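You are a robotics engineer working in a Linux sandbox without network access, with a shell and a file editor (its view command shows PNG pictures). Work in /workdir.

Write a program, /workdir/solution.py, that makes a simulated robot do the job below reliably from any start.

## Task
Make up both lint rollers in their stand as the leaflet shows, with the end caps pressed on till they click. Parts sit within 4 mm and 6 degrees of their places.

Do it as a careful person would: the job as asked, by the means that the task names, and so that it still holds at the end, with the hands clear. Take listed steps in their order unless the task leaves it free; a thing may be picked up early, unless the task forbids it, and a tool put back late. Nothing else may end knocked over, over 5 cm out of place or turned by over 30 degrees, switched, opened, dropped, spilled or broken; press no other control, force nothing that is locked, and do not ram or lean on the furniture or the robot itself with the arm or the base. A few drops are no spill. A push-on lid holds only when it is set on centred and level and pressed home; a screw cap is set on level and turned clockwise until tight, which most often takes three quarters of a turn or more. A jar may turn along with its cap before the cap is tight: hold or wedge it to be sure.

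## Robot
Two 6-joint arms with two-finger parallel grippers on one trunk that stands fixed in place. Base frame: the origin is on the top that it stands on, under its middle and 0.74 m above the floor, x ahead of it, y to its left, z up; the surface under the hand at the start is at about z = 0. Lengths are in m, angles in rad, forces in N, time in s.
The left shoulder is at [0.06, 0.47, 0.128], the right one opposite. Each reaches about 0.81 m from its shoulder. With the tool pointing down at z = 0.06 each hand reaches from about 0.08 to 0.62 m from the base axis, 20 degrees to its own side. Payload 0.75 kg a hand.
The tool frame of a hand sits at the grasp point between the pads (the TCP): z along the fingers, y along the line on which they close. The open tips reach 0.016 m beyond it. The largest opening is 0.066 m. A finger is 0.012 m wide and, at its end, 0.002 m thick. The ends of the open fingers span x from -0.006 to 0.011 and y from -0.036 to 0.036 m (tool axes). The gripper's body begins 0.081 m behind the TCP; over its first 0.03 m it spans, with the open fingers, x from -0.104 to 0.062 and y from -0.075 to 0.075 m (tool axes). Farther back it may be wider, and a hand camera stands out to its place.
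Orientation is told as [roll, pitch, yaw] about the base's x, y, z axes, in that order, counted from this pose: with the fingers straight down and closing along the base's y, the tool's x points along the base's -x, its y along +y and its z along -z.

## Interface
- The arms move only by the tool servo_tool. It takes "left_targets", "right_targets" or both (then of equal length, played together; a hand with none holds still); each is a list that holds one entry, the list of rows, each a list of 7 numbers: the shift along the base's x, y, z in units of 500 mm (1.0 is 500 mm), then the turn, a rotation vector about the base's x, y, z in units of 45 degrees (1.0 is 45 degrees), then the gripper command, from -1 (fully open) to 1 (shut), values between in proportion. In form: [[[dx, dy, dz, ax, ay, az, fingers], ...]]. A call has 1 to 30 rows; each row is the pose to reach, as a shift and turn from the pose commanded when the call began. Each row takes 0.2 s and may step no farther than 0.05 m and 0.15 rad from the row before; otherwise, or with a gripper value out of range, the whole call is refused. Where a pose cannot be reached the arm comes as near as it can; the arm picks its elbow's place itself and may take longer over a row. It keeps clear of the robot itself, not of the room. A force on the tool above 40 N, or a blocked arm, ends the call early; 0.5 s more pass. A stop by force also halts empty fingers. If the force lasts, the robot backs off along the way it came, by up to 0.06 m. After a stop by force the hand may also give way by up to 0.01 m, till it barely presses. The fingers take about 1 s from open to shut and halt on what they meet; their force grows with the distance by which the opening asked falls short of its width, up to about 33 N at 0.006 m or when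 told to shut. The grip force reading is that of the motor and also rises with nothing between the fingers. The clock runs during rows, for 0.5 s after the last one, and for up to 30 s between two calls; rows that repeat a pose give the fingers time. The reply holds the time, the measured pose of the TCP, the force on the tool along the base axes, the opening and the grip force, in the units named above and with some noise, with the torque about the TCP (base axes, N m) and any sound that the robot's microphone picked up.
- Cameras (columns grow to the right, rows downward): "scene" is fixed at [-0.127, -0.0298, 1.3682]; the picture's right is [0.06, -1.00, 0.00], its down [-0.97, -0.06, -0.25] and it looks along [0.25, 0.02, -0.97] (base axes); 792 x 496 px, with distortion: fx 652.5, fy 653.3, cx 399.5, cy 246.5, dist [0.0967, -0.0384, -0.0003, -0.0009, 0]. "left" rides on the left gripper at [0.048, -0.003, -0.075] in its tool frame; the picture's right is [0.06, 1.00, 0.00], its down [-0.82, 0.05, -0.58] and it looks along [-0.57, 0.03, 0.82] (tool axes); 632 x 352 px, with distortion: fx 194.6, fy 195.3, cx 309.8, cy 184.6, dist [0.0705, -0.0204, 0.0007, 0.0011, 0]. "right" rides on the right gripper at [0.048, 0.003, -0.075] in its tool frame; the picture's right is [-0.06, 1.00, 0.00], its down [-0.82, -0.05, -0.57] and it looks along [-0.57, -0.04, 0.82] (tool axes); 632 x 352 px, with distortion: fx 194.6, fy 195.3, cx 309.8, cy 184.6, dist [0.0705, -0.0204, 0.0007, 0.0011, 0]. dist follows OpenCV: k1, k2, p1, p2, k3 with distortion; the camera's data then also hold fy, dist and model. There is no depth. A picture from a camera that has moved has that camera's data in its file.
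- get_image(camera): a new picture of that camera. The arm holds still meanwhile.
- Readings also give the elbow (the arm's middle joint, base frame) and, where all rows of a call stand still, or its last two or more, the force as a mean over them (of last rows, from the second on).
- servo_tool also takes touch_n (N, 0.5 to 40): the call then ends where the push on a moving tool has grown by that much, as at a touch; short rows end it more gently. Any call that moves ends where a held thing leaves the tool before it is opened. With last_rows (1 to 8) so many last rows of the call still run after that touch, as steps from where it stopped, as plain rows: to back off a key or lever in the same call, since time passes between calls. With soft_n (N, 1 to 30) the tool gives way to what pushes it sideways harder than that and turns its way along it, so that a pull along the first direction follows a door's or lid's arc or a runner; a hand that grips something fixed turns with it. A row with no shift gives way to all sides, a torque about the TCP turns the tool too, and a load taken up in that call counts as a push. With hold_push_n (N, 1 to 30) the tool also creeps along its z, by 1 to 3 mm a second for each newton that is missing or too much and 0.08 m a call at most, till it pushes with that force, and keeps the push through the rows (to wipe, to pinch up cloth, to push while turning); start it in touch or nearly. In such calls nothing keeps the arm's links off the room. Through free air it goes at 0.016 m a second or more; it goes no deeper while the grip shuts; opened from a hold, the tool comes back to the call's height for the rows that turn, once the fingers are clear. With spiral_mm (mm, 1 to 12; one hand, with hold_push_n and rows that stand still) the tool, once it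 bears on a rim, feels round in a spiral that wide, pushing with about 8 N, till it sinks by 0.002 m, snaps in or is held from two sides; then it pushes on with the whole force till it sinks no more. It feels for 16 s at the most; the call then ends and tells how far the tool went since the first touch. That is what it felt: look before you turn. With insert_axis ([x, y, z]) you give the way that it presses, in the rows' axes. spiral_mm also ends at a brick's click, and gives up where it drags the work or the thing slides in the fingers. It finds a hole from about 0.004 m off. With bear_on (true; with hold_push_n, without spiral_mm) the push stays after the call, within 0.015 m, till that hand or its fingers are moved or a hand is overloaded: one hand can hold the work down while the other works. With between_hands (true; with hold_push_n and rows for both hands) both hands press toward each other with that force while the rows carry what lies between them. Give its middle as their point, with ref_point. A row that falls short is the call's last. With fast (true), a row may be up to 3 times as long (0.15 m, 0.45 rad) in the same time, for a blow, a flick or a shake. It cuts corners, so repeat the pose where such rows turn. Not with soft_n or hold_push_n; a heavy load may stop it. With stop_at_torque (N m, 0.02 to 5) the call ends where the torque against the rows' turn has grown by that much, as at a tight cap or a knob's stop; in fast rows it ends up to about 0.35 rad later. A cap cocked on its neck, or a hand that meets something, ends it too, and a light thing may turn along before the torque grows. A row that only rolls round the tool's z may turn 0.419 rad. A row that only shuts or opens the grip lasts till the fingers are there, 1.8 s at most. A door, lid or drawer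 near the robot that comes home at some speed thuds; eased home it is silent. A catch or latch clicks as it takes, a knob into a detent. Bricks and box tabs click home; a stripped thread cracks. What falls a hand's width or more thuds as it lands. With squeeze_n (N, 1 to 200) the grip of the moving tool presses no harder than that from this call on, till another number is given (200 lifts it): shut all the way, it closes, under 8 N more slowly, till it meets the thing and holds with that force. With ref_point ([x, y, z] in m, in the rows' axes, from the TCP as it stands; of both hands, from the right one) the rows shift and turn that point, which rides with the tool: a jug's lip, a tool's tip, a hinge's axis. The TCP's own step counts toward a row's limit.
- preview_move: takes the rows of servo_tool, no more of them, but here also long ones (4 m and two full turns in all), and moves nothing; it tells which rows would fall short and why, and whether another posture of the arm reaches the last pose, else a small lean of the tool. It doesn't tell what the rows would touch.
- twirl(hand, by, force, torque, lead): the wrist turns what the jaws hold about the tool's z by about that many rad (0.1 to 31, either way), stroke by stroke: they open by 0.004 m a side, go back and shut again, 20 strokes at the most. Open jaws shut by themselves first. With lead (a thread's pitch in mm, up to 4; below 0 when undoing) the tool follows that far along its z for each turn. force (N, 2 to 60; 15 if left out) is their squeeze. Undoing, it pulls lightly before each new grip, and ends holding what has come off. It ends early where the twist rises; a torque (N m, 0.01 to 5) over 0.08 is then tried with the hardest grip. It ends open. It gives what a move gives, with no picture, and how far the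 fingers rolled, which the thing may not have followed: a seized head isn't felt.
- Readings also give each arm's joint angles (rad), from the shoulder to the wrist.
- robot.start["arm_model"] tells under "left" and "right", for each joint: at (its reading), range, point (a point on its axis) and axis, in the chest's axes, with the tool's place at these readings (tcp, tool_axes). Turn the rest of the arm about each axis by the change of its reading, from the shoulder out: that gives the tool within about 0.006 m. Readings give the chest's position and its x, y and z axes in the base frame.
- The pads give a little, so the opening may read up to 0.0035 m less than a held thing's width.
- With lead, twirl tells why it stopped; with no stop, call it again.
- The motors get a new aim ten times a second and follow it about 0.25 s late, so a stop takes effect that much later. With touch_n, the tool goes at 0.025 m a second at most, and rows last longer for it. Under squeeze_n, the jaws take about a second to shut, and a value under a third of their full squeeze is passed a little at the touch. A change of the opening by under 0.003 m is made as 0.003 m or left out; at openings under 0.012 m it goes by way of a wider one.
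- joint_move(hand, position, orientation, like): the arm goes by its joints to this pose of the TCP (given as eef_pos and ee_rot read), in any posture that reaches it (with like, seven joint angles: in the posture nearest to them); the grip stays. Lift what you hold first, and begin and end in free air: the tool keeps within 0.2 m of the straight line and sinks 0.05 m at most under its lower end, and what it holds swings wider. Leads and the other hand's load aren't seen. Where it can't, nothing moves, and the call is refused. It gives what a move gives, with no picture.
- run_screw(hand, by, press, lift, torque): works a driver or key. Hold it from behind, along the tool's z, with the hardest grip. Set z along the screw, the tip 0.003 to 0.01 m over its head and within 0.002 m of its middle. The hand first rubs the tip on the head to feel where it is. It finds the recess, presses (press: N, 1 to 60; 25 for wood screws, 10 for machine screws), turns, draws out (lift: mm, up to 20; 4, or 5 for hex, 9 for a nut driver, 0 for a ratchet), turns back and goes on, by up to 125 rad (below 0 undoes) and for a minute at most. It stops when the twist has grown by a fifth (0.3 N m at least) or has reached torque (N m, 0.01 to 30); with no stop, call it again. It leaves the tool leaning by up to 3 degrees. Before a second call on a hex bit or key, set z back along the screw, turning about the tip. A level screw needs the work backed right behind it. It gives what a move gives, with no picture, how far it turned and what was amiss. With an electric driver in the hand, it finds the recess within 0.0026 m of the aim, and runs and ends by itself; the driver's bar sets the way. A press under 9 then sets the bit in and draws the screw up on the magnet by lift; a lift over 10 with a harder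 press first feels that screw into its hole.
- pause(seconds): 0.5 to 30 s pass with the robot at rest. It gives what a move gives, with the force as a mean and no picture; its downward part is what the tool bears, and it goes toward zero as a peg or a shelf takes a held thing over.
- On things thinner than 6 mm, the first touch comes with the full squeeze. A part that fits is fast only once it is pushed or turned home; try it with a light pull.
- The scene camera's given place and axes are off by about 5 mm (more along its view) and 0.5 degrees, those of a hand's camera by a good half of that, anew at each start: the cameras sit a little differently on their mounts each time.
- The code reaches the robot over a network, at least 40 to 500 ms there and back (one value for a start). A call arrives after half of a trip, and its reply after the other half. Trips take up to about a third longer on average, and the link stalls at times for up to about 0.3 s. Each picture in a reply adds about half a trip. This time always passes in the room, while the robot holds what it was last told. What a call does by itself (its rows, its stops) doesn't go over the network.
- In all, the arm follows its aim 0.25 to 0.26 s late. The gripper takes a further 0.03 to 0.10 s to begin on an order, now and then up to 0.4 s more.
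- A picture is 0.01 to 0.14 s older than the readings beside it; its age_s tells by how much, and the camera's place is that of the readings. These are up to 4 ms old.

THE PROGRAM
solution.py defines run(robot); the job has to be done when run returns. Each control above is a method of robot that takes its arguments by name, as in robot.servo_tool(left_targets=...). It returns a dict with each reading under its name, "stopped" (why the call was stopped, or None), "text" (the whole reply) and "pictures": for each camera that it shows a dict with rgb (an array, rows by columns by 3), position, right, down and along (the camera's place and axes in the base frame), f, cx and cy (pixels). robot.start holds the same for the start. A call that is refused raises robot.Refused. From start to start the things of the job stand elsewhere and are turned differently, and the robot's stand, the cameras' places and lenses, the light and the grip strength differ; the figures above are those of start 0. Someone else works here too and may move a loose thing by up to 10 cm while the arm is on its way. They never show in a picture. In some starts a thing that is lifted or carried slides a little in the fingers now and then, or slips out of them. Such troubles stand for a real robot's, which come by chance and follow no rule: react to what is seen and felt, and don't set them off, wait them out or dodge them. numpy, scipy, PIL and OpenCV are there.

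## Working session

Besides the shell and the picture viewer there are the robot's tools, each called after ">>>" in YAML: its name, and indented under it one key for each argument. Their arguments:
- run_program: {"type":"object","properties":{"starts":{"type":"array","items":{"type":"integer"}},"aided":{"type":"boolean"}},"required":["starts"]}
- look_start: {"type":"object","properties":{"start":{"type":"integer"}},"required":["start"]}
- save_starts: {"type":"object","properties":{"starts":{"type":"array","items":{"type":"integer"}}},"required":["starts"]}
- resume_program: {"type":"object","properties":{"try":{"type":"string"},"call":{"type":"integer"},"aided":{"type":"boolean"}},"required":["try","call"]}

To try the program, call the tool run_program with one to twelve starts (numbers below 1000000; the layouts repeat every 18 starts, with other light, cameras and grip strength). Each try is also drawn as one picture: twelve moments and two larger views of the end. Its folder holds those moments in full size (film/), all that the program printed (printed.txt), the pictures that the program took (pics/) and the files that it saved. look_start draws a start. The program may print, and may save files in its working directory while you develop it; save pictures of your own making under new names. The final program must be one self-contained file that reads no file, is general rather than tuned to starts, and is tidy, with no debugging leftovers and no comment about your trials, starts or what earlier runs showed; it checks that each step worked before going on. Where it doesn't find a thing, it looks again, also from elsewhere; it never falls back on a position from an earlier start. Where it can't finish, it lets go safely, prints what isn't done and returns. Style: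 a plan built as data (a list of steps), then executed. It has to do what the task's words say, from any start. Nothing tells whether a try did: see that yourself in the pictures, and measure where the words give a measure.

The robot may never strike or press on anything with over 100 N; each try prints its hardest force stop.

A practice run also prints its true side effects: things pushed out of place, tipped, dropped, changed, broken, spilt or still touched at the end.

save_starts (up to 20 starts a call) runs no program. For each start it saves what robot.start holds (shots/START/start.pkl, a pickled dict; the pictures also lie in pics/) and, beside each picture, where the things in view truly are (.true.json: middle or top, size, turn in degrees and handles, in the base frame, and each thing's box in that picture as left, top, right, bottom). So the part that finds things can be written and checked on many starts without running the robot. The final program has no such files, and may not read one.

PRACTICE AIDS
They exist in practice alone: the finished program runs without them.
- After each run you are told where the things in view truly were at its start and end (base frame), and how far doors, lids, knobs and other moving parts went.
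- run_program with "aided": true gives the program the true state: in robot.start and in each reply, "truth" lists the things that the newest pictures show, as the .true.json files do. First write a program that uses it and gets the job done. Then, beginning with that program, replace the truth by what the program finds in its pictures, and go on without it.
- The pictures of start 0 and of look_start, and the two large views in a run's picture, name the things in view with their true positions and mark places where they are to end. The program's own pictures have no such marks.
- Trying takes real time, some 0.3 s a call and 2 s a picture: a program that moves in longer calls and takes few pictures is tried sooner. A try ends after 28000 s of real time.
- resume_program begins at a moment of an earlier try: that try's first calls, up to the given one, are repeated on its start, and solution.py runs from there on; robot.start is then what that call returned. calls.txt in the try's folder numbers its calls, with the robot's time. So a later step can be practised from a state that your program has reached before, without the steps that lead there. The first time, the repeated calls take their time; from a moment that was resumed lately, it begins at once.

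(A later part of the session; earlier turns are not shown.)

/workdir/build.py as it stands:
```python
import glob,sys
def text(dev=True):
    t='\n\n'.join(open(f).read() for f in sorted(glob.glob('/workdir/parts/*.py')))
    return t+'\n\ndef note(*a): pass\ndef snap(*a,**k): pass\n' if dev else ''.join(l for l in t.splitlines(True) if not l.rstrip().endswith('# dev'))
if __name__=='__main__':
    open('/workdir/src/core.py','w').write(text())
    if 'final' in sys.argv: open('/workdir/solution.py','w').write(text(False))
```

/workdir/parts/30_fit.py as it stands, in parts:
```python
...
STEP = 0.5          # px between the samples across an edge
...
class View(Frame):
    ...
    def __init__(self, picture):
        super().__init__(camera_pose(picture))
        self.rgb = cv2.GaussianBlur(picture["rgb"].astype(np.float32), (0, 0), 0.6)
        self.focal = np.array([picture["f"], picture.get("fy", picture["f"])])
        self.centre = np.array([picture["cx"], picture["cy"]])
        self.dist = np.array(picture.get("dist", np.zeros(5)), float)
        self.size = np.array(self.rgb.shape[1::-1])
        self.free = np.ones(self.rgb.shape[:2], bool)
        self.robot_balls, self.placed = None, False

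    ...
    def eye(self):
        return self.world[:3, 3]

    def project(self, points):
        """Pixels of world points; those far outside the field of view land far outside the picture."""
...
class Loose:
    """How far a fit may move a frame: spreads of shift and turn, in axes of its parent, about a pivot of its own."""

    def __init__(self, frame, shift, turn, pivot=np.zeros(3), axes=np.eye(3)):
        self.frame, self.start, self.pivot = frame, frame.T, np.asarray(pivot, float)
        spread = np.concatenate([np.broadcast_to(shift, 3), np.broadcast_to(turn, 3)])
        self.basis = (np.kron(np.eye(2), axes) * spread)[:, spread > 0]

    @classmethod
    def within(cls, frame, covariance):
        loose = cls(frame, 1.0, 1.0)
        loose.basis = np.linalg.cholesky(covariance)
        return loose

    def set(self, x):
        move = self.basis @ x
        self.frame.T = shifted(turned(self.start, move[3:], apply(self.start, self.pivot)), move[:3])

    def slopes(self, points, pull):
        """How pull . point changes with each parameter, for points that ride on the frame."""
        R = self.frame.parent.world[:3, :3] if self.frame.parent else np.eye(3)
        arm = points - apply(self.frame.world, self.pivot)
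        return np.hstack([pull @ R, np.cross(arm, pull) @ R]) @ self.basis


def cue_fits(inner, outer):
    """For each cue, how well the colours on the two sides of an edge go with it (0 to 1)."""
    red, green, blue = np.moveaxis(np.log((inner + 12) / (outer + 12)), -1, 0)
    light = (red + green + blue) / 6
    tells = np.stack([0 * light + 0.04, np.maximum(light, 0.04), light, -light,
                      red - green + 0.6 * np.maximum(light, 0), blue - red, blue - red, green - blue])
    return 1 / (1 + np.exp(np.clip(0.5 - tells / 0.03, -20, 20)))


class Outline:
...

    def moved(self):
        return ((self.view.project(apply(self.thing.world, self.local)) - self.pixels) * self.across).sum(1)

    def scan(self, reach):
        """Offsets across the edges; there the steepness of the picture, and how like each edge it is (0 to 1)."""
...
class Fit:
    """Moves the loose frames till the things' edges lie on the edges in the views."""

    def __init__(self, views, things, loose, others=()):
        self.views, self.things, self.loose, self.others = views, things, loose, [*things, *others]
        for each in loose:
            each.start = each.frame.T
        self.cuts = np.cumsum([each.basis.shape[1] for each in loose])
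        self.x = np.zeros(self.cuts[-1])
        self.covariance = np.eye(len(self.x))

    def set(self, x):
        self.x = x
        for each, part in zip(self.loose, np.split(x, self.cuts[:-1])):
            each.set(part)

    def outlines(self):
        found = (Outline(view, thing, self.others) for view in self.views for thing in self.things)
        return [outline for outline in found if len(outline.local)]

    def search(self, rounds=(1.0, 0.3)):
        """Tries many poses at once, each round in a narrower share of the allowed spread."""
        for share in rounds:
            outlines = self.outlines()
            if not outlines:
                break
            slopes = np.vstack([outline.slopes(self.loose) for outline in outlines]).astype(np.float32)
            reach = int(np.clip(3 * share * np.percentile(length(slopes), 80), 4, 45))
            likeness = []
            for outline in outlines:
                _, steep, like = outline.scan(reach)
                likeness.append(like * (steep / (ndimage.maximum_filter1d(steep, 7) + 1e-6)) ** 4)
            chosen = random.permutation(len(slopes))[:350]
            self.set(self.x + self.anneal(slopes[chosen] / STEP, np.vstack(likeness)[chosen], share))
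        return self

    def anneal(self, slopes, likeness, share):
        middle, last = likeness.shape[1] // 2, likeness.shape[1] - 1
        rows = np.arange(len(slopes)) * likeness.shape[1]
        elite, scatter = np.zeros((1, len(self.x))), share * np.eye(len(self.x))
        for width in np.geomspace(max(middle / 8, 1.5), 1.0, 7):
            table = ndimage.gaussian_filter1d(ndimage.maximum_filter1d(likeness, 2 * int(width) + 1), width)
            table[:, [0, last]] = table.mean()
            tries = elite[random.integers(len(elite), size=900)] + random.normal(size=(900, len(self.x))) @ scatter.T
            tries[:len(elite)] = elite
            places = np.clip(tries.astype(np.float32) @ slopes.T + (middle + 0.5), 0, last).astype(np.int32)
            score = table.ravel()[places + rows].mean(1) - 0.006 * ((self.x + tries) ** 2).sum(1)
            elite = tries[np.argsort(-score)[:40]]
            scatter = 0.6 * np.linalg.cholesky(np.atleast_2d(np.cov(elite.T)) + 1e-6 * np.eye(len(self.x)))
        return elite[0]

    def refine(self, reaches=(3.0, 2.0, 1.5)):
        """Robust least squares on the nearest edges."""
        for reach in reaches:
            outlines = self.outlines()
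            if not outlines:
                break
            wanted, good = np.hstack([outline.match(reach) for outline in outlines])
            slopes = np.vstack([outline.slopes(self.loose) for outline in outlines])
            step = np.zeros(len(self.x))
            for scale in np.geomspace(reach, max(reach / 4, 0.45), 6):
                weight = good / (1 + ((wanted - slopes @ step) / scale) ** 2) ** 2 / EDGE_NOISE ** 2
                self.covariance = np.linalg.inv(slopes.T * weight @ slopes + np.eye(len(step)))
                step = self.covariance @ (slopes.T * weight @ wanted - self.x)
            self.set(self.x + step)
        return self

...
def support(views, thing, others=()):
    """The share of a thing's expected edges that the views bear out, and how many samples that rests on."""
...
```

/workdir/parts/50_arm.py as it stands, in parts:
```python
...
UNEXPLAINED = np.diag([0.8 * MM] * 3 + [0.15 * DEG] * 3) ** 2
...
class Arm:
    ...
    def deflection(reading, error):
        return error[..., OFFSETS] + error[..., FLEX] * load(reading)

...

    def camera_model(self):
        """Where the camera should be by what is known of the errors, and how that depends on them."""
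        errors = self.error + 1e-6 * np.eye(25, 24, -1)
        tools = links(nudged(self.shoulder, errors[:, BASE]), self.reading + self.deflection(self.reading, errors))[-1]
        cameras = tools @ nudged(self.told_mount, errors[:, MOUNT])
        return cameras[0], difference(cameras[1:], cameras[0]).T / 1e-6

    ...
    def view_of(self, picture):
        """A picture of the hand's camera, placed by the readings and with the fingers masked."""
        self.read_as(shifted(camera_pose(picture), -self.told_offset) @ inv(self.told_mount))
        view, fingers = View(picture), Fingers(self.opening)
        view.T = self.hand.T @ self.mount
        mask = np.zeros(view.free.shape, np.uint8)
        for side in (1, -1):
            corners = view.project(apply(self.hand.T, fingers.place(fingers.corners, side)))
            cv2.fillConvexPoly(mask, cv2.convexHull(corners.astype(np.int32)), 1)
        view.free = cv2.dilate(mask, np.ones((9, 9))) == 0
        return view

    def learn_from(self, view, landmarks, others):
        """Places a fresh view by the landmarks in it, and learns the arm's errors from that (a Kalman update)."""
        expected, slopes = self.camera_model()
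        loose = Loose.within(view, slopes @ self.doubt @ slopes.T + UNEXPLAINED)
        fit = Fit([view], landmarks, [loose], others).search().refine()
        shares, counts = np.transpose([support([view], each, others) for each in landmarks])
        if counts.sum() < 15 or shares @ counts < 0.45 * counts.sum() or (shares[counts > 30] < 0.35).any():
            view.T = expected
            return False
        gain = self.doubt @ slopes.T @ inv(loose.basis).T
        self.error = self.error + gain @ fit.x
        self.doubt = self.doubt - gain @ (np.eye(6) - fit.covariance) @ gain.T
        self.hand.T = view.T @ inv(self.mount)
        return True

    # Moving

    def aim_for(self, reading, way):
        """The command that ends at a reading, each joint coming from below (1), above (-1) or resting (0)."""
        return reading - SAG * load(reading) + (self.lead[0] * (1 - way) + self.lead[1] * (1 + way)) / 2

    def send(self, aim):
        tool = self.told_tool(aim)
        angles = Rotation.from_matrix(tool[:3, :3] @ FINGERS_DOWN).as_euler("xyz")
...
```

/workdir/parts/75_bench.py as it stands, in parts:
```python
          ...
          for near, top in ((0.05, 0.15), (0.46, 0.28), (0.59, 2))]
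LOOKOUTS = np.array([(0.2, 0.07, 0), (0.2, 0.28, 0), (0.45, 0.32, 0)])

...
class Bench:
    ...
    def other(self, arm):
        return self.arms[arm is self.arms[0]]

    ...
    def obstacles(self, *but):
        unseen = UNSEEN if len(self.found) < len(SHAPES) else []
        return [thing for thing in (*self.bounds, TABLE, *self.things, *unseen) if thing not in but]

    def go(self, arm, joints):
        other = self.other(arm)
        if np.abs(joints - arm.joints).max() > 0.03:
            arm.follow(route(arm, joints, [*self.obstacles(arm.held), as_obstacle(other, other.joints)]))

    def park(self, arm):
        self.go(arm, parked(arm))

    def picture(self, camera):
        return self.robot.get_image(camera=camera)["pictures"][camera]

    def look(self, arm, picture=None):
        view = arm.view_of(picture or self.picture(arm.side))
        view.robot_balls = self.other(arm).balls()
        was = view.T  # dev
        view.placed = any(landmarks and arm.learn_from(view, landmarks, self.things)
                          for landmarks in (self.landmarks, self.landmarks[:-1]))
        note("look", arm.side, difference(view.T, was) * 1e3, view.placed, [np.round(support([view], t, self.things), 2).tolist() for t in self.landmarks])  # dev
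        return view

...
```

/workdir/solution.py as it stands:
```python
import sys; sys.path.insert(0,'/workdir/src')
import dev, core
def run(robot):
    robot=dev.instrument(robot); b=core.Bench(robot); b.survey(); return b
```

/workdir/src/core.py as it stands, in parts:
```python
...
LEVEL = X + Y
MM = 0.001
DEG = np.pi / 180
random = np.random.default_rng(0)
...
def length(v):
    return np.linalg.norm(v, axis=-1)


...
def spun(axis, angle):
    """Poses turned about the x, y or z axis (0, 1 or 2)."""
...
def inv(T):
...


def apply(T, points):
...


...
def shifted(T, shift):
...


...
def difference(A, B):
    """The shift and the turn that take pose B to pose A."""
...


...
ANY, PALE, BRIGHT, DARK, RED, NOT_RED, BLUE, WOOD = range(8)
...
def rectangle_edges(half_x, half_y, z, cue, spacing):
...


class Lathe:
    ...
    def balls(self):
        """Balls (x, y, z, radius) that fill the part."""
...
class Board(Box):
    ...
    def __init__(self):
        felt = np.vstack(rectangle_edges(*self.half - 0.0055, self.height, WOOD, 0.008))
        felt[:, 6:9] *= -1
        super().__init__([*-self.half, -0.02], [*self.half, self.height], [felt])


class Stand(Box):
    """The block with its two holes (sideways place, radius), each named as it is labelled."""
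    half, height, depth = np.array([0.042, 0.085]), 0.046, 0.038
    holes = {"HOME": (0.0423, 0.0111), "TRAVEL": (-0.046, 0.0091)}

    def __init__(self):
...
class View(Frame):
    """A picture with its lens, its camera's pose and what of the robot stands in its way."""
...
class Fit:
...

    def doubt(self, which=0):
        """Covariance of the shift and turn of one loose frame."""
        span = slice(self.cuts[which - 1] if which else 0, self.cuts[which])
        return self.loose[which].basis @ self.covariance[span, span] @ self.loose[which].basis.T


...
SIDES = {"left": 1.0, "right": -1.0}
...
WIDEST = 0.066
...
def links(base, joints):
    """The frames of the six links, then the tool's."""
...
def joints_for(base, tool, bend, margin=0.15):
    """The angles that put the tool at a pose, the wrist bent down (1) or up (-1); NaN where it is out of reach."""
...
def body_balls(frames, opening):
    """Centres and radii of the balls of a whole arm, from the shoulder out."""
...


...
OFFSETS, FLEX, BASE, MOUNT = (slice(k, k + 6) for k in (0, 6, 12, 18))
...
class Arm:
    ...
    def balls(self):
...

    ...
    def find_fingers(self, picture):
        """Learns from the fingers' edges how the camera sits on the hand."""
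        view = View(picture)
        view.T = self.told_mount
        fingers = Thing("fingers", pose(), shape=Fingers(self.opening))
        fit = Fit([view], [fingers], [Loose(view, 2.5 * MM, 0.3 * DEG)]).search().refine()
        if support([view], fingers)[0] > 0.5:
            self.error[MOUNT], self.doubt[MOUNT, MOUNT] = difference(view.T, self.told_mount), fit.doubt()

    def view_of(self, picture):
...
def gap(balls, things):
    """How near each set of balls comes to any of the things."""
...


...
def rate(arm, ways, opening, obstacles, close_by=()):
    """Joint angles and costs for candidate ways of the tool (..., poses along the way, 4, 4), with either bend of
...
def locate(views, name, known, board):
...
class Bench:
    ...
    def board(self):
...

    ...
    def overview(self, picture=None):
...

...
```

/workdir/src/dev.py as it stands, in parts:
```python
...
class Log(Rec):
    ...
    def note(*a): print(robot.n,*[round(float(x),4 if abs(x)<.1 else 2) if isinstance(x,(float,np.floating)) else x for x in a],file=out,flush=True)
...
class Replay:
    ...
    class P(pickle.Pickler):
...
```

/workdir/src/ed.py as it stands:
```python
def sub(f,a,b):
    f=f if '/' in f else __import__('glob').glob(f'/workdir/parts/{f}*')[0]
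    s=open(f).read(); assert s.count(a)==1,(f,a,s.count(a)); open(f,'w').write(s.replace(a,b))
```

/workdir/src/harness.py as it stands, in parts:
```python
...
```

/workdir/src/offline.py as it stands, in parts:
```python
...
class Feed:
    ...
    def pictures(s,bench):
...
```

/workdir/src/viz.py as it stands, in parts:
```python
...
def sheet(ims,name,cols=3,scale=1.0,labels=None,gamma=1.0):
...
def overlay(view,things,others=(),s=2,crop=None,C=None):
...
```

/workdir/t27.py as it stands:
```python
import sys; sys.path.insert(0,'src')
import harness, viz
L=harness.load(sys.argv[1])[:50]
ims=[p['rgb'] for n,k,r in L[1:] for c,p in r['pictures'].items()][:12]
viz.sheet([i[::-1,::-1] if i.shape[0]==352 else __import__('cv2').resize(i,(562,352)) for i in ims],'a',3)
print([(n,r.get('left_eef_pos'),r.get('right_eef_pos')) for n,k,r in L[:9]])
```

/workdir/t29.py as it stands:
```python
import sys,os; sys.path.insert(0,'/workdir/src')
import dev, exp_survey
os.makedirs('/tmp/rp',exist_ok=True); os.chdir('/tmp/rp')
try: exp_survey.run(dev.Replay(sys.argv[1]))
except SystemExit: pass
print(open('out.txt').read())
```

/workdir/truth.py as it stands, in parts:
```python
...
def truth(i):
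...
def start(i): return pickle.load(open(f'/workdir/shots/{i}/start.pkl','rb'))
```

View /workdir/pics/a.png

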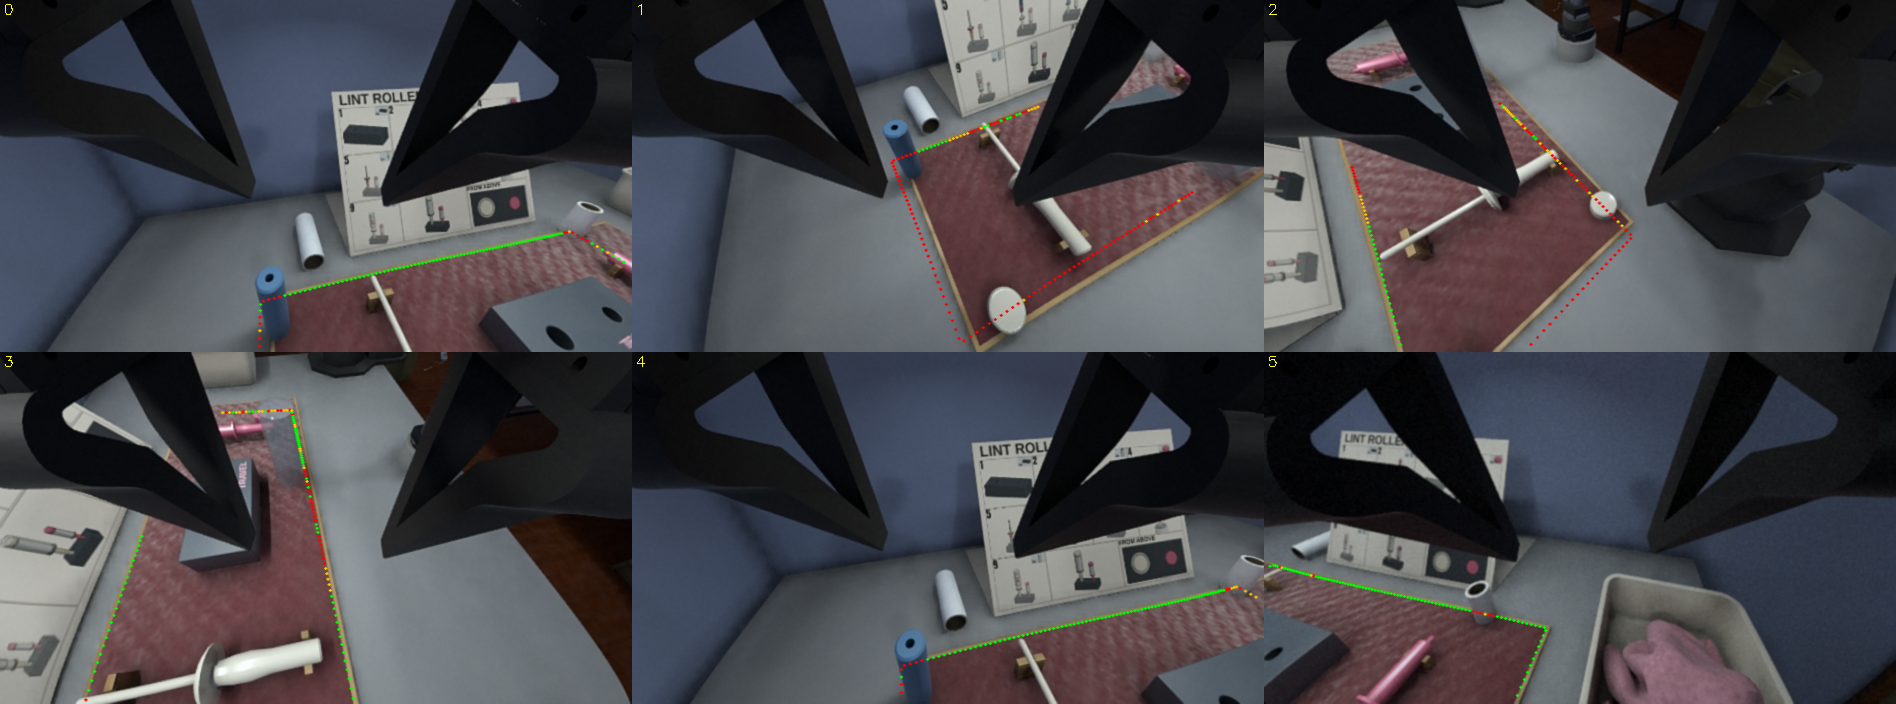

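```bash
cd /workdir && python3 - <<'E'
import sys,re; sys.path.insert(0,'src')
from ed import sub
sub('30','''    @classmethod
    def within(cls, frame, covariance):
        loose = cls(frame, 1.0, 1.0)
        loose.basis = np.linalg.cholesky(covariance)
        return loose

''','')
sub('30','''    def moved(self):
        return ((self.view.project(apply(self.thing.world, self.local)) - self.pixels) * self.across).sum(1)

''','')
sub('30','blue - red, blue - red, green - blue])','blue - red, blue - red, green - 0.6 * blue - 0.1])')
sub('30','''    """Moves the loose frames till the things' edges lie on the edges in the views."""

    def __init__(self, views, things, loose, others=()):''','''    """Moves the loose frames till the things' edges lie on the edges in the views. Where they err together,
    coupling is the root of their joint covariance."""

    def __init__(self, views, things, loose, others=(), coupling=None):''')
sub('30','''        self.covariance = np.eye(len(self.x))

    def set(self, x):
        self.x = x
        for each, part in zip(self.loose, np.split(x, self.cuts[:-1])):
            each.set(part)
''','''        self.covariance = np.eye(len(self.x))
        self.coupling = self.covariance if coupling is None else coupling

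    def set(self, x):
        self.x = x
        for each, part in zip(self.loose, np.split(self.coupling @ x, self.cuts[:-1])):
            each.set(part)

    def slopes(self, outlines):
        return np.vstack([outline.slopes(self.loose) for outline in outlines]) @ self.coupling
''')
sub('30','''            slopes = np.vstack([outline.slopes(self.loose) for outline in outlines]).astype(np.float32)
''','''            slopes = self.slopes(outlines)
''')
sub('30','''            slopes = np.vstack([outline.slopes(self.loose) for outline in outlines])
''','''            slopes = self.slopes(outlines)
''')
sub('30','''            chosen = random.permutation(len(slopes))[:350]
            self.set(self.x + self.anneal(slopes[chosen] / STEP, np.vstack(likeness)[chosen], share))
        return self

    def anneal(self, slopes, likeness, share):
''','''            chosen = random.permutation(len(slopes))[:400]
            effect, ways = np.linalg.eigh(slopes.T @ slopes / len(slopes))
            ways = ways[:, effect >= min((0.3 / share) ** 2, effect[-1])]
            step = self.anneal(np.float32(slopes[chosen] @ ways / STEP), np.vstack(likeness)[chosen], self.x @ ways, share)
            self.set(self.x + ways @ step)
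        return self

    @staticmethod
    def anneal(slopes, likeness, x, share):
''')
s=open('parts/30_fit.py').read()
a=s.index('    def anneal'); b=s.index('    def refine')
s=s[:a]+s[a:b].replace('self.x','x')+s[b:]
open('parts/30_fit.py','w').write(s)
sub('30','self.robot_balls, self.placed = None, False','self.robot_balls, self.reading, self.placed = None, None, False')
sub('50','''    def camera_model(self):
        """Where the camera should be by what is known of the errors, and how that depends on them."""''','''    def camera_model(self, reading):
        """Where the camera should be by what is known of the errors, and how that depends on them."""''')
sub('50','self.reading + self.deflection(self.reading, errors))[-1]','reading + self.deflection(reading, errors))[-1]')
sub('50','''        view.T = self.hand.T @ self.mount
''','''        view.T, view.reading = self.hand.T @ self.mount, self.reading
''')
s=open('parts/50_arm.py').read()
a=s.index('    def learn_from'); b=s.index('    # Moving')
s=s[:a]+'''    def learn_from(self, views, landmarks, others):
        """Places fresh views by the landmarks in them, and learns the arm's errors from that (a Kalman update)."""
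        expected, slopes = zip(*(self.camera_model(view.reading) for view in views))
        slopes = np.vstack(slopes)
        for view, T in zip(views, expected):
            view.T = T
        coupling = np.linalg.cholesky(slopes @ self.doubt @ slopes.T + np.kron(np.eye(len(views)), UNEXPLAINED))
        fit = Fit(views, landmarks, [Loose(view, 1, 1) for view in views], others, coupling)
        fit.search(np.geomspace(1, 0.3, len(views) + 1)).refine()
        shares, counts = np.transpose([support(views, each, others) for each in landmarks])
        if counts.sum() < 15 or shares @ counts < 0.45 * counts.sum() or (shares[counts > 30] < 0.35).any():
            fit.set(0 * fit.x)
            return False
        gain = self.doubt @ slopes.T @ inv(coupling).T
        self.error = self.error + gain @ fit.x
        self.doubt = self.doubt - gain @ (np.eye(len(fit.x)) - fit.covariance) @ gain.T
        for view in views:
            view.placed = True
            if view.reading is self.reading:
                self.hand.T = view.T @ inv(self.mount)
        return True

'''+s[b:]
open('parts/50_arm.py','w').write(s)
E
python3 build.py
cat > t32.py <<'E'
import sys,time; sys.path.insert(0,'/workdir/src')
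from offline import *; import viz
ims=[]
for run in sys.argv[1:]:
    F=Feed(run); B=Bench(F); P=F.start['pictures']
    V={'scene':[B.overview(P['scene'])],**{a.side:[a.view_of(P[a.side])] for a in B.arms}}
    for cam,p in F.pictures(B): V[cam].append(B.overview(p) if cam=='scene' else B.arms[cam=='right'].view_of(p))
    scene=V['scene'][1]; board=locate(sum(V.values(),[]),'board',B.body,None)
    Fit([scene], [board], [Loose(board, LEVEL * 0.01, Z * DEG), Loose(scene, 0.006, 0.4 * DEG)], B.body).search((0.5,)).refine()
    print(run,np.round(support([scene],board,B.body),2),(board.T[:2,3]-F.truth['red felt board']['centre'][:2])*1e3)
    for a in B.arms:
        vs=V[a.side][:5]; e,d=a.error,a.doubt
        for k in range(3):
            t=time.time(); a.error,a.doubt=e,d; ok=a.learn_from(vs,[board],B.body)
            print('  ',ok,[round(support([v],board,B.body)[0],2) for v in vs],a.error[:6]*1e3,a.error[12:15]*1e3,round(time.time()-t,1))
E
python3 t32.py 014_start{19,20,22,24,27,28}
```

```text
014_start19 [   0.8  182. ] [  0.4  10.9]
   True [0.9, 0.9, 0.85, 0.47, 0.65] [ 10.9   3.6  -8.3 -21.7   7.6  12.7] [-3.6 11.6  0.8] 0.2
   True [0.9, 0.9, 0.85, 0.47, 0.65] [ 10.8   3.8  -8.5 -21.5   7.8  12.6] [-3.6 11.6  0.8] 0.2
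   True [0.9, 0.9, 0.85, 0.47, 0.65] [ 10.9   3.8  -8.4 -21.6   7.7  12.7] [-3.6 11.6  0.8] 0.2
   True [0.85, 0.96, 0.95, 0.69, 0.83] [  7.2  13.3  -7.  -14.7  16.6 -39.7] [ 3.3  9.9  1.6] 0.3
   True [0.87, 0.96, 0.95, 0.69, 0.83] [  5.9  10.6  -6.5 -15.7  16.8 -40.7] [  3.2  10.4   1.6] 0.3
   True [0.87, 0.96, 0.95, 0.69, 0.83] [  6.   10.7  -6.6 -15.7  16.7 -40.7] [  3.2  10.4   1.6] 0.3
014_start20 [   0.8  187. ] [ 0.9  6.9]
   True [0.91, 0.71, 0.78, 0.84, 0.59] [ 14.4   2.   -3.5  -9.   12.4 -50.1] [-4.3  4.9  0.8] 0.3
   True [0.91, 0.71, 0.78, 0.84, 0.59] [ 14.5   1.8  -3.4  -9.1  12.3 -50.1] [-4.3  4.9  0.8] 0.2
   True [0.91, 0.72, 0.77, 0.84, 0.59] [ 14.5   1.9  -3.4  -9.   12.3 -50.1] [-4.3  4.9  0.8] 0.3
   True [0.63, 0.79, 0.87, 0.91, 0.56] [ 11.1 -15.5   4.4 -69.9  26.5  21.4] [ 15.1   8.8   1.6] 0.3
   True [0.74, 0.82, 0.92, 0.97, 0.63] [ 28.3   1.5  -3.6 -90.7  22.3  40.4] [ 8.3  8.8  1.3] 0.3
   True [0.65, 0.81, 0.87, 0.92, 0.56] [ 12.9 -15.1   4.5 -69.9  26.8  22.8] [ 15.5   8.4   1.6] 0.3
014_start22 [   0.6  174. ] [-7.2 15.5]
   True [0.84, 0.81, 0.73, 0.9, 0.79] [  4.1   3.5  -6.9  27.3 -25.5 -25. ] [-17.9   9.8  -0.6] 0.3
   True [0.83, 0.81, 0.73, 0.9, 0.79] [  4.1   3.6  -6.8  27.3 -25.6 -25. ] [-17.9   9.8  -0.6] 0.3
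   True [0.83, 0.81, 0.73, 0.9, 0.79] [  4.1   3.6  -6.9  27.4 -25.6 -25. ] [-17.9   9.8  -0.6] 0.3
   True [0.84, 0.78, 0.96, 0.63, 0.8] [  8.1   6.   -4.6  -7.9 -15.   29.2] [-7.3 11.7  0.3] 0.3
   True [0.84, 0.78, 0.96, 0.63, 0.8] [  8.2   7.1  -5.2  -8.1 -14.6  29.4] [-7.5 11.8  0.3] 0.3
   True [0.76, 0.78, 0.94, 0.64, 0.76] [ -1.1   3.5  -5.7   6.3 -15.3  15.9] [-5.1  9.5  0.4] 0.3
014_start24 [   0.9  223. ] [ 2.6  6.6]
   True [0.87, 0.74, 0.85, 0.89, 0.79] [ -8.    1.7  -2.4  33.5  -5.8 -18. ] [ 0.5  5.3 -0.2] 0.3
   True [0.87, 0.74, 0.85, 0.89, 0.79] [ -8.    1.7  -2.4  33.5  -5.8 -18. ] [ 0.5  5.3 -0.2] 0.3
   True [0.87, 0.74, 0.85, 0.89, 0.79] [ -8.    1.7  -2.4  33.5  -5.7 -18. ] [ 0.5  5.3 -0.2] 0.3
   True [0.93, 0.81, 0.93, 0.9, 0.57] [  7.1   7.4  -9.  -25.4  -0.3  13.4] [-1.5  6.9  0.7] 0.3
   True [0.93, 0.81, 0.93, 0.9, 0.57] [  7.    7.3  -9.  -25.4  -0.3  13.4] [-1.5  6.9  0.8] 0.3
   True [0.93, 0.81, 0.93, 0.9, 0.57] [  7.1   7.2  -9.  -25.4  -0.3  13.4] [-1.5  6.9  0.7] 0.3
014_start27 [   0.7  205. ] [-6.5  0.5]
   True [0.95, 0.93, 0.75, 0.59, 0.56] [-19.5  -3.6   4.4  44.1  30.6  56.9] [ 3.4  0.9  1.3] 0.2
   True [0.95, 0.93, 0.75, 0.59, 0.56] [-19.5  -3.6   4.4  44.   30.6  56.9] [ 3.4  0.9  1.3] 0.2
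   True [0.95, 0.93, 0.75, 0.59, 0.56] [-19.5  -3.6   4.4  44.1  30.6  56.8] [ 3.4  0.9  1.3] 0.2
   True [0.69, 0.72, 0.81, 0.59, 0.56] [-25.2 -14.3  10.  -24.5  13.9   3. ] [-0.8  5.1  0.6] 0.2
   True [0.94, 0.81, 0.93, 0.75, 0.57] [  2.7   6.8  -0.4 -54.6  12.8  37. ] [-8.9  6.6  1.3] 0.3
   True [0.94, 0.81, 0.93, 0.75, 0.57] [  2.8   6.8  -0.5 -54.6  12.9  37.1] [-8.9  6.6  1.3] 0.2
014_start28 [   0.6  158. ] [  3.8  16.4]
   True [0.89, 0.93, 0.93, 0.43, 0.58] [  0.6   1.   -4.1   9.4 -20.2   5.4] [-2.  17.1 -0.3] 0.2
   True [0.89, 0.93, 0.93, 0.43, 0.58] [  0.5   1.1  -4.1   9.4 -20.2   5.3] [-1.9 17.1 -0.3] 0.2
   True [0.89, 0.93, 0.93, 0.43, 0.58] [  0.6   0.9  -4.    9.4 -20.2   5.4] [-2.  17.1 -0.3] 0.3
   True [0.89, 0.95, 0.89, 0.85, 0.71] [ 16.2  11.   -7.1 -55.3  16.3  -8.2] [  5.1  17.9   1.9] 0.3
   True [0.89, 0.95, 0.89, 0.85, 0.71] [ 16.2  11.   -7.1 -55.4  16.2  -8.2] [  5.1  17.9   1.9] 0.2
   True [0.89, 0.95, 0.89, 0.85, 0.71] [ 16.2  11.2  -7.3 -55.4  16.4  -8.2] [  5.   17.9   1.9] 0.2
```

```bash
cd /workdir && cat >> t32.py <<'E'
        if a.side=='left': ims+=[viz.overlay(v,[board],B.body,s=2)[::-1,::-1][:,150:950] for v in vs[3:5]]
viz.sheet(ims[:4],'a',2)
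E
python3 t32.py 014_start{19,28} >/dev/null
```

```text
(no output)
```

View /workdir/pics/a.png

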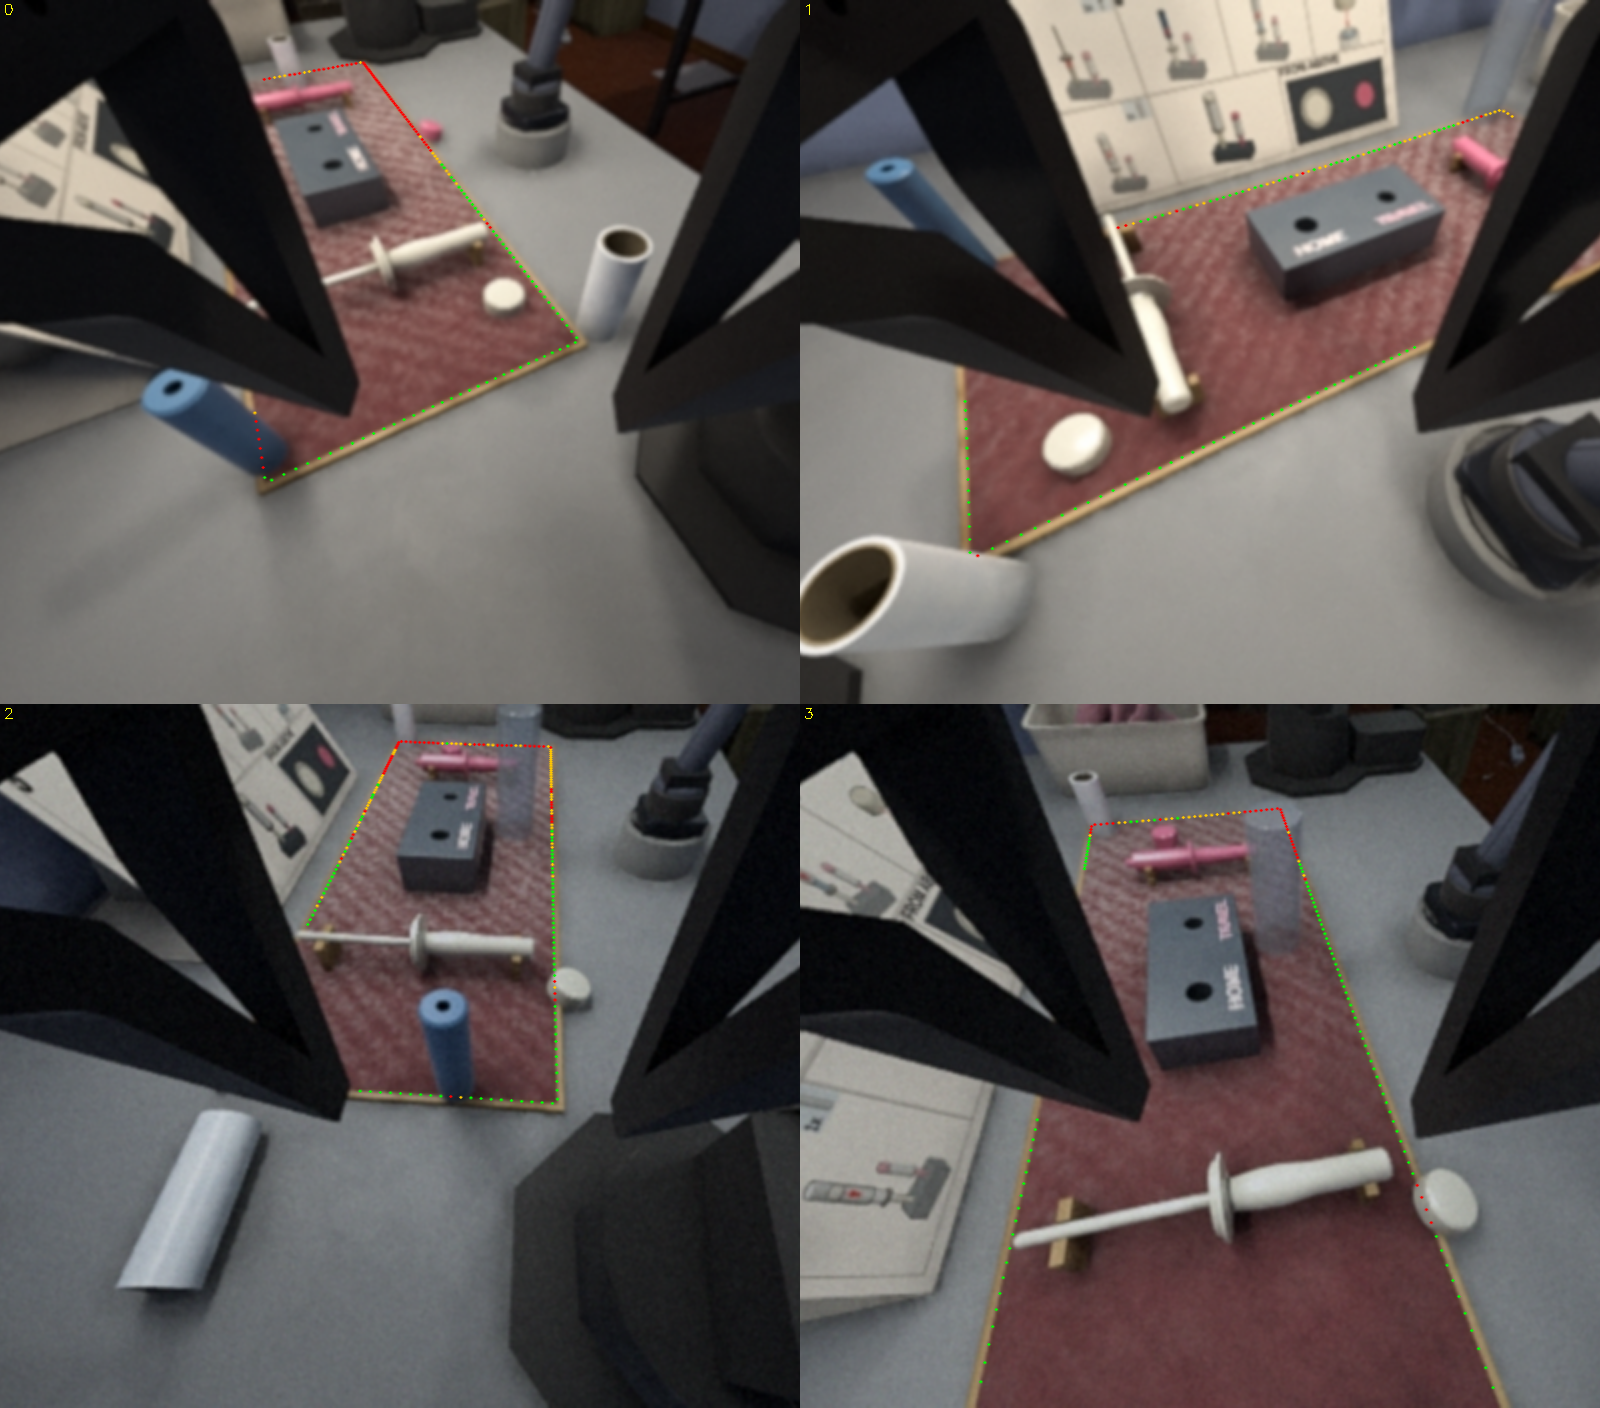

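```bash
cd /workdir && python3 - <<'E'
import sys,re; sys.path.insert(0,'src')
from ed import sub
sub('20','''        felt = np.vstack(rectangle_edges(*self.half - 0.0055, self.height, WOOD, 0.008))
        felt[:, 6:9] *= -1
        super().__init__([*-self.half, -0.02], [*self.half, self.height], [felt])
''','''        felt = np.vstack(rectangle_edges(*self.half - 0.0055, self.height, WOOD, 0.008))
        felt[:, 6:9] *= -1
        super().__init__([*-self.half, -0.02], [*self.half, self.height], felt)

    def edges(self, eye, focal):
        """The felt's edge, thinned out where it is far away."""
        rays = self.rows[:, :3] - eye
        pixels = 0.008 * focal * length(np.cross(rays, self.rows[:, 3:6])) / length(rays) ** 2
        return self.rows[np.diff(np.cumsum(np.minimum(pixels / 4, 1) ** 2) // 1, prepend=0) > 0]
''')
sub('50','''        fit = Fit(views, landmarks, [Loose(view, 1, 1) for view in views], others, coupling)
        fit.search(np.geomspace(1, 0.3, len(views) + 1)).refine()
''','''        fit = Fit(views, landmarks, [Loose(view, 1, 1) for view in views], others, coupling).best_of(len(views))
''')
sub('30','''    def doubt(self, which=0):
        """Covariance of the shift and turn of one loose frame."""
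        span = slice(self.cuts[which - 1] if which else 0, self.cuts[which])
        return self.loose[which].basis @ self.covariance[span, span] @ self.loose[which].basis.T
''','''    def best_of(self, count):
        """Searches and refines several times over, and keeps what the views bear out best."""
        results = []
        for rounds in range(2, count + 2):
            self.set(0 * self.x)
            self.search(np.geomspace(1, 0.3, rounds)).refine()
            results.append((sum(support(self.views, thing, self.others)[0] for thing in self.things),
                            self.x, self.covariance))
        _, x, self.covariance = max(results, key=lambda result: result[0])
        self.set(x)
        return self
''')
sub('50','''        fit = Fit([view], [fingers], [Loose(view, 2.5 * MM, 0.3 * DEG)]).search().refine()
        if support([view], fingers)[0] > 0.5:
            self.error[MOUNT], self.doubt[MOUNT, MOUNT] = difference(view.T, self.told_mount), fit.doubt()
''','''        loose = Loose(view, 2.5 * MM, 0.3 * DEG)
        fit = Fit([view], [fingers], [loose]).best_of(2)
        if support([view], fingers)[0] > 0.5:
            self.error[MOUNT], self.doubt[MOUNT, MOUNT] = loose.basis @ fit.x, loose.basis @ fit.covariance @ loose.basis
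''')
s=open('parts/75_bench.py').read()
s=s[:s.index('    def look(self')]+'''    def glance(self, arm, picture=None):
        view = arm.view_of(picture or self.picture(arm.side))
        view.robot_balls = self.other(arm).balls()
        return view

    def look(self, arm):
        view = self.glance(arm)
        was = view.T  # dev
        any(arm.learn_from([view], landmarks, self.things) for landmarks in (self.landmarks, [self.board]))
        note("look", arm.side, difference(view.T, was) * 1e3, view.placed, [np.round(support([view], t, self.things), 2).tolist() for t in self.landmarks])  # dev
        return view

    def overview(self, picture=None):
        view = View(picture or self.picture("scene"))
        view.robot_balls = [np.concatenate(each) for each in zip(*(arm.balls() for arm in self.arms))]
        view.T, view.placed = self.scene_pose, True
        return view

    def tour(self, arm, scatter):
        views = []
        for x, y, heading, tilt in LOOKOUTS + scatter * random.uniform(-1, 1, LOOKOUTS.shape) * [0.04, 0.05, 25, 10]:
            side = SIDES[arm.side]
            tool = shifted(spun(2, side * heading * DEG) @ spun(1, (180 - tilt) * DEG), [x, side * y, LOOKOUT_HEIGHT])
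            joints = joints_for(arm.base, tool, 1)
            if not np.isnan(joints).any():
                self.go(arm, joints)
                views.append(self.glance(arm))
            note("tour", joints)  # dev
        self.park(arm)
        return views

    def survey(self):
        pictures = self.robot.start["pictures"]
        views = [self.overview(pictures["scene"]), *(self.glance(arm, pictures[arm.side]) for arm in self.arms)]
        self.park(self.arms[1])
        for arm in self.arms:
            views += self.tour(arm, 0)
        scene = self.overview()
'''
s=s.replace('''LOOKOUTS = np.array([(0.2, 0.07, 0), (0.2, 0.28, 0), (0.45, 0.32, 0)])''','''# Where the left hand looks over the bench from: x, y, heading and forward tilt (degrees); the right one mirrors it.
LOOKOUTS = np.array([(0.30, 0.12, 0, 20), (0.12, 0.14, -10, 0), (0.17, 0.25, -35, 15), (0.36, 0.22, -75, 10), (0.36, 0.42, -75, 0)])
LOOKOUT_HEIGHT = 0.31''')
open('parts/75_bench.py','w').write(s)
E
python3 build.py; cat > t33.py <<'E'
import sys,time; sys.path.insert(0,'src')
from dev import *; from truth import *
class R: start=start(0)
B=Bench(R)
for arm in B.arms:
  for x,y,heading,tilt in LOOKOUTS:
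    side = SIDES[arm.side]
    tool = shifted(spun(2, side * heading * DEG) @ spun(1, (180 - tilt) * DEG), [x, side * y, LOOKOUT_HEIGHT])
    j=joints_for(arm.base, tool, 1); b=body_balls(links(arm.base,j[None]),.066)
    print(j,(tool@arm.mount)[:3,3]*1e3,[round(gap(b,[o])[0]*1e3) if not np.isnan(j).any() else 0 for o in B.obstacles()])
E
python3 t33.py
```

```text
[-1.1  0.1  1.2  0.3  1.7 -1.1] [ 228.   117.2  366.8] [88, 621, 77, 244, 269, 303, 84, 525, 94, 151, 215]
[-1.4 -0.   1.3  0.   1.8 -1.2] [  72.   145.7  388. ] [55, 640, 65, 246, 162, 216, 86, 512, 96, 259, 352]
[-1.2 -0.5  1.8  0.2  1.6 -0.6] [ 113.7  286.   372.9] [-57, 764, 71, 228, 251, 285, 68, 628, 79, 259, 342]
[-0.6  0.   1.2 -0.1  1.7  0.6] [ 341.5  278.2  378.4] [73, 704, 68, 246, 377, 381, 86, 651, 96, 65, 155]
[-0.2 -0.2  1.5 -0.   1.8  1.1] [ 344.9  465.9  388. ] [40, 884, 65, 244, 398, 415, 84, 802, 95, 65, 151]
[ 1.1  0.1  1.2 -0.3  1.7  1.1] [ 230.  -115.7  363.4] [621, 88, 77, 244, 269, 303, 525, 84, 94, 151, 215]
[ 1.4 -0.   1.3 -0.   1.8  1.2] [  72.4 -144.   384.1] [640, 55, 65, 246, 162, 216, 512, 86, 96, 259, 352]
[ 1.2 -0.5  1.8 -0.2  1.6  0.6] [ 114.2 -283.8  369.3] [764, -57, 71, 228, 251, 285, 628, 68, 79, 259, 342]
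[ 0.6  0.   1.2  0.1  1.7 -0.6] [ 340.4 -276.5  374.8] [704, 73, 68, 246, 377, 381, 651, 86, 96, 65, 155]
[ 0.2 -0.2  1.5  0.   1.8 -1.1] [ 343.5 -464.8  384.1] [884, 40, 65, 244, 398, 415, 802, 84, 95, 65, 151]
```

```bash
cd /workdir && python3 - <<'E'
import sys,re; sys.path.insert(0,'src')
from ed import sub
s=open('parts/75_bench.py').read()
a=s.index('    def tour'); b=s.index('    def survey')
s=s[:a]+'''    def tour(self, arm, scatter):
        lookouts = LOOKOUTS + scatter * random.uniform(-1, 1, LOOKOUTS.shape) * [0.04, 0.05, 0.01, 25, 10]
        *places, headings, tilts = (lookouts * [1, SIDES[arm.side], 1, SIDES[arm.side] * DEG, DEG]).T
        tools = shifted(spun(2, headings) @ spun(1, np.pi - tilts), np.transpose(places))
        joints, costs = rate(arm, tools[:, None], WIDEST, self.obstacles())
        views = []
        for lookout in joints[0, costs[0] < 5, 0]:
            self.go(arm, lookout)
            views.append(self.glance(arm))
        self.park(arm)
        return views

'''+s[b:]
s=s.replace('''x, y, heading and forward tilt (degrees); the right one mirrors it.
LOOKOUTS = np.array([(0.30, 0.12, 0, 20), (0.12, 0.14, -10, 0), (0.17, 0.25, -35, 15), (0.36, 0.22, -75, 10), (0.36, 0.42, -75, 0)])
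LOOKOUT_HEIGHT = 0.31''','''place, heading and forward tilt (degrees); the right one mirrors it.
LOOKOUTS = np.array([(0.34, 0.26, 0.31, 0, 20), (0.14, 0.12, 0.31, -5, 3), (0.22, 0.22, 0.31, -35, 15),
                     (0.36, 0.22, 0.31, -75, 10), (0.36, 0.42, 0.31, -75, 0)])''')
open('parts/75_bench.py','w').write(s)
E
python3 build.py; python3 t29.py 014_start19
```

```text
diverged at 4 joint_move get_image
```

>>> run_program:
  starts: [21,23]
  aided: true

```text
start 21: the program ran to its end; ended at 33 s after 31 calls; force stops 0; side effects: none; picture: runs/015_start21/film.png
truly, at the start (base frame, m): pink roller handle middle [0.362, -0.181, 0.03], turned -90.0 degrees; short sticky roll middle [0.325, -0.369, 0.032], turned 31.0 degrees; white roller handle middle [0.367, 0.219, 0.037], turned -90.0 degrees; blue spool middle [0.269, 0.336, 0.059], turned 16.0 degrees; long sticky roll middle [0.268, 0.12, 0.058], turned 26.0 degrees; clear roller cover middle [0.406, -0.272, 0.073], turned -56.0 degrees; pink end cap middle [0.526, -0.324, 0.008], turned -2.0 degrees; white end cap middle [0.497, 0.315, 0.016], turned -146.0 degrees; roller stand middle [0.365, 0.018, 0.031], turned -90.0 degrees; red felt board middle [0.365, 0.018, 0.019], turned -90.0 degrees; lint roller leaflet middle [0.631, 0.02, 0.133], turned -91.0 degrees; pink t-shirt middle [0.434, -0.506, 0.041], its own corners (two of the hem, then the upper outer ends) [[0.515, -0.51, 0.006], [0.429, -0.529, 0.006], [0.413, -0.424, 0.015], [0.492, -0.565, 0.01]], the middle of its top edge [0.339, -0.453, 0.006], 16% lying open; small washing tub middle [0.44, -0.502, 0.045], turned 90.0 degrees
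truly, at the end (base frame, m): pink roller handle middle [0.362, -0.181, 0.03], turned -90.0 degrees; short sticky roll middle [0.325, -0.369, 0.032], turned 31.0 degrees; white roller handle middle [0.367, 0.219, 0.037], turned -90.0 degrees; blue spool middle [0.269, 0.336, 0.059], turned 16.0 degrees; long sticky roll middle [0.268, 0.12, 0.058], turned 26.0 degrees; clear roller cover middle [0.406, -0.272, 0.073], turned -56.0 degrees; pink end cap middle [0.526, -0.324, 0.008], turned -2.0 degrees; white end cap middle [0.497, 0.315, 0.016], turned -146.0 degrees; pink t-shirt middle [0.434, -0.506, 0.041], its own corners (two of the hem, then the upper outer ends) [[0.515, -0.51, 0.006], [0.429, -0.529, 0.006], [0.413, -0.424, 0.015], [0.492, -0.565, 0.01]], the middle of its top edge [0.339, -0.453, 0.006], 16% lying open; small washing tub middle [0.44, -0.502, 0.045], turned 90.0 degrees; roller stand middle [0.365, 0.018, 0.031], turned -90.0 degrees; red felt board middle [0.365, 0.018, 0.019], turned -90.0 degrees

start 23: the program ran to its end; ended at 39 s after 30 calls; force stops 0; side effects: none; picture: runs/015_start23/film.png
truly, at the start (base frame, m): pink roller handle middle [0.262, -0.231, 0.03], turned -90.0 degrees; short sticky roll middle [0.335, -0.304, 0.04], turned 138.0 degrees; white roller handle middle [0.267, 0.169, 0.037], turned -90.0 degrees; blue spool middle [0.137, -0.064, 0.059], turned -120.0 degrees; long sticky roll middle [0.494, 0.277, 0.019], turned 96.0 degrees; clear roller cover middle [0.293, -0.379, 0.073], turned -135.0 degrees; pink end cap middle [0.153, -0.126, 0.016], turned 139.0 degrees; white end cap middle [0.171, 0.302, 0.016], turned 88.0 degrees; roller stand middle [0.265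, -0.032, 0.031], turned -90.0 degrees; lint roller leaflet middle [0.529, -0.093, 0.133], turned -91.0 degrees; red felt board middle [0.265, -0.032, 0.019], turned -90.0 degrees
truly, at the end (base frame, m): pink roller handle middle [0.262, -0.231, 0.03], turned -90.0 degrees; short sticky roll middle [0.335, -0.304, 0.04], turned 138.0 degrees; white roller handle middle [0.267, 0.169, 0.037], turned -90.0 degrees; blue spool middle [0.137, -0.064, 0.059], turned -120.0 degrees; long sticky roll middle [0.494, 0.277, 0.019], turned 96.0 degrees; clear roller cover middle [0.293, -0.379, 0.073], turned -135.0 degrees; pink end cap middle [0.153, -0.126, 0.016], turned 139.0 degrees; white end cap middle [0.171, 0.302, 0.016], turned 88.0 degrees; pink t-shirt middle [0.334, -0.556, 0.041], its own corners (two of the hem, then the upper outer ends) [[0.415, -0.56, 0.006], [0.329, -0.579, 0.006], [0.313, -0.474, 0.015], [0.392, -0.615, 0.01]], the middle of its top edge [0.239, -0.503, 0.006], 16% lying open; small washing tub middle [0.34, -0.552, 0.045], turned 90.0 degrees; lint roller leaflet middle [0.529, -0.093, 0.133], turned -91.0 degrees; roller stand middle [0.265, -0.032, 0.031], turned -90.0 degrees; red felt board middle [0.265, -0.032, 0.019], turned -90.0 degrees
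```

```bash
cd /workdir && python3 t27.py 015_start21 >/dev/null
```

```text
(no output)
```

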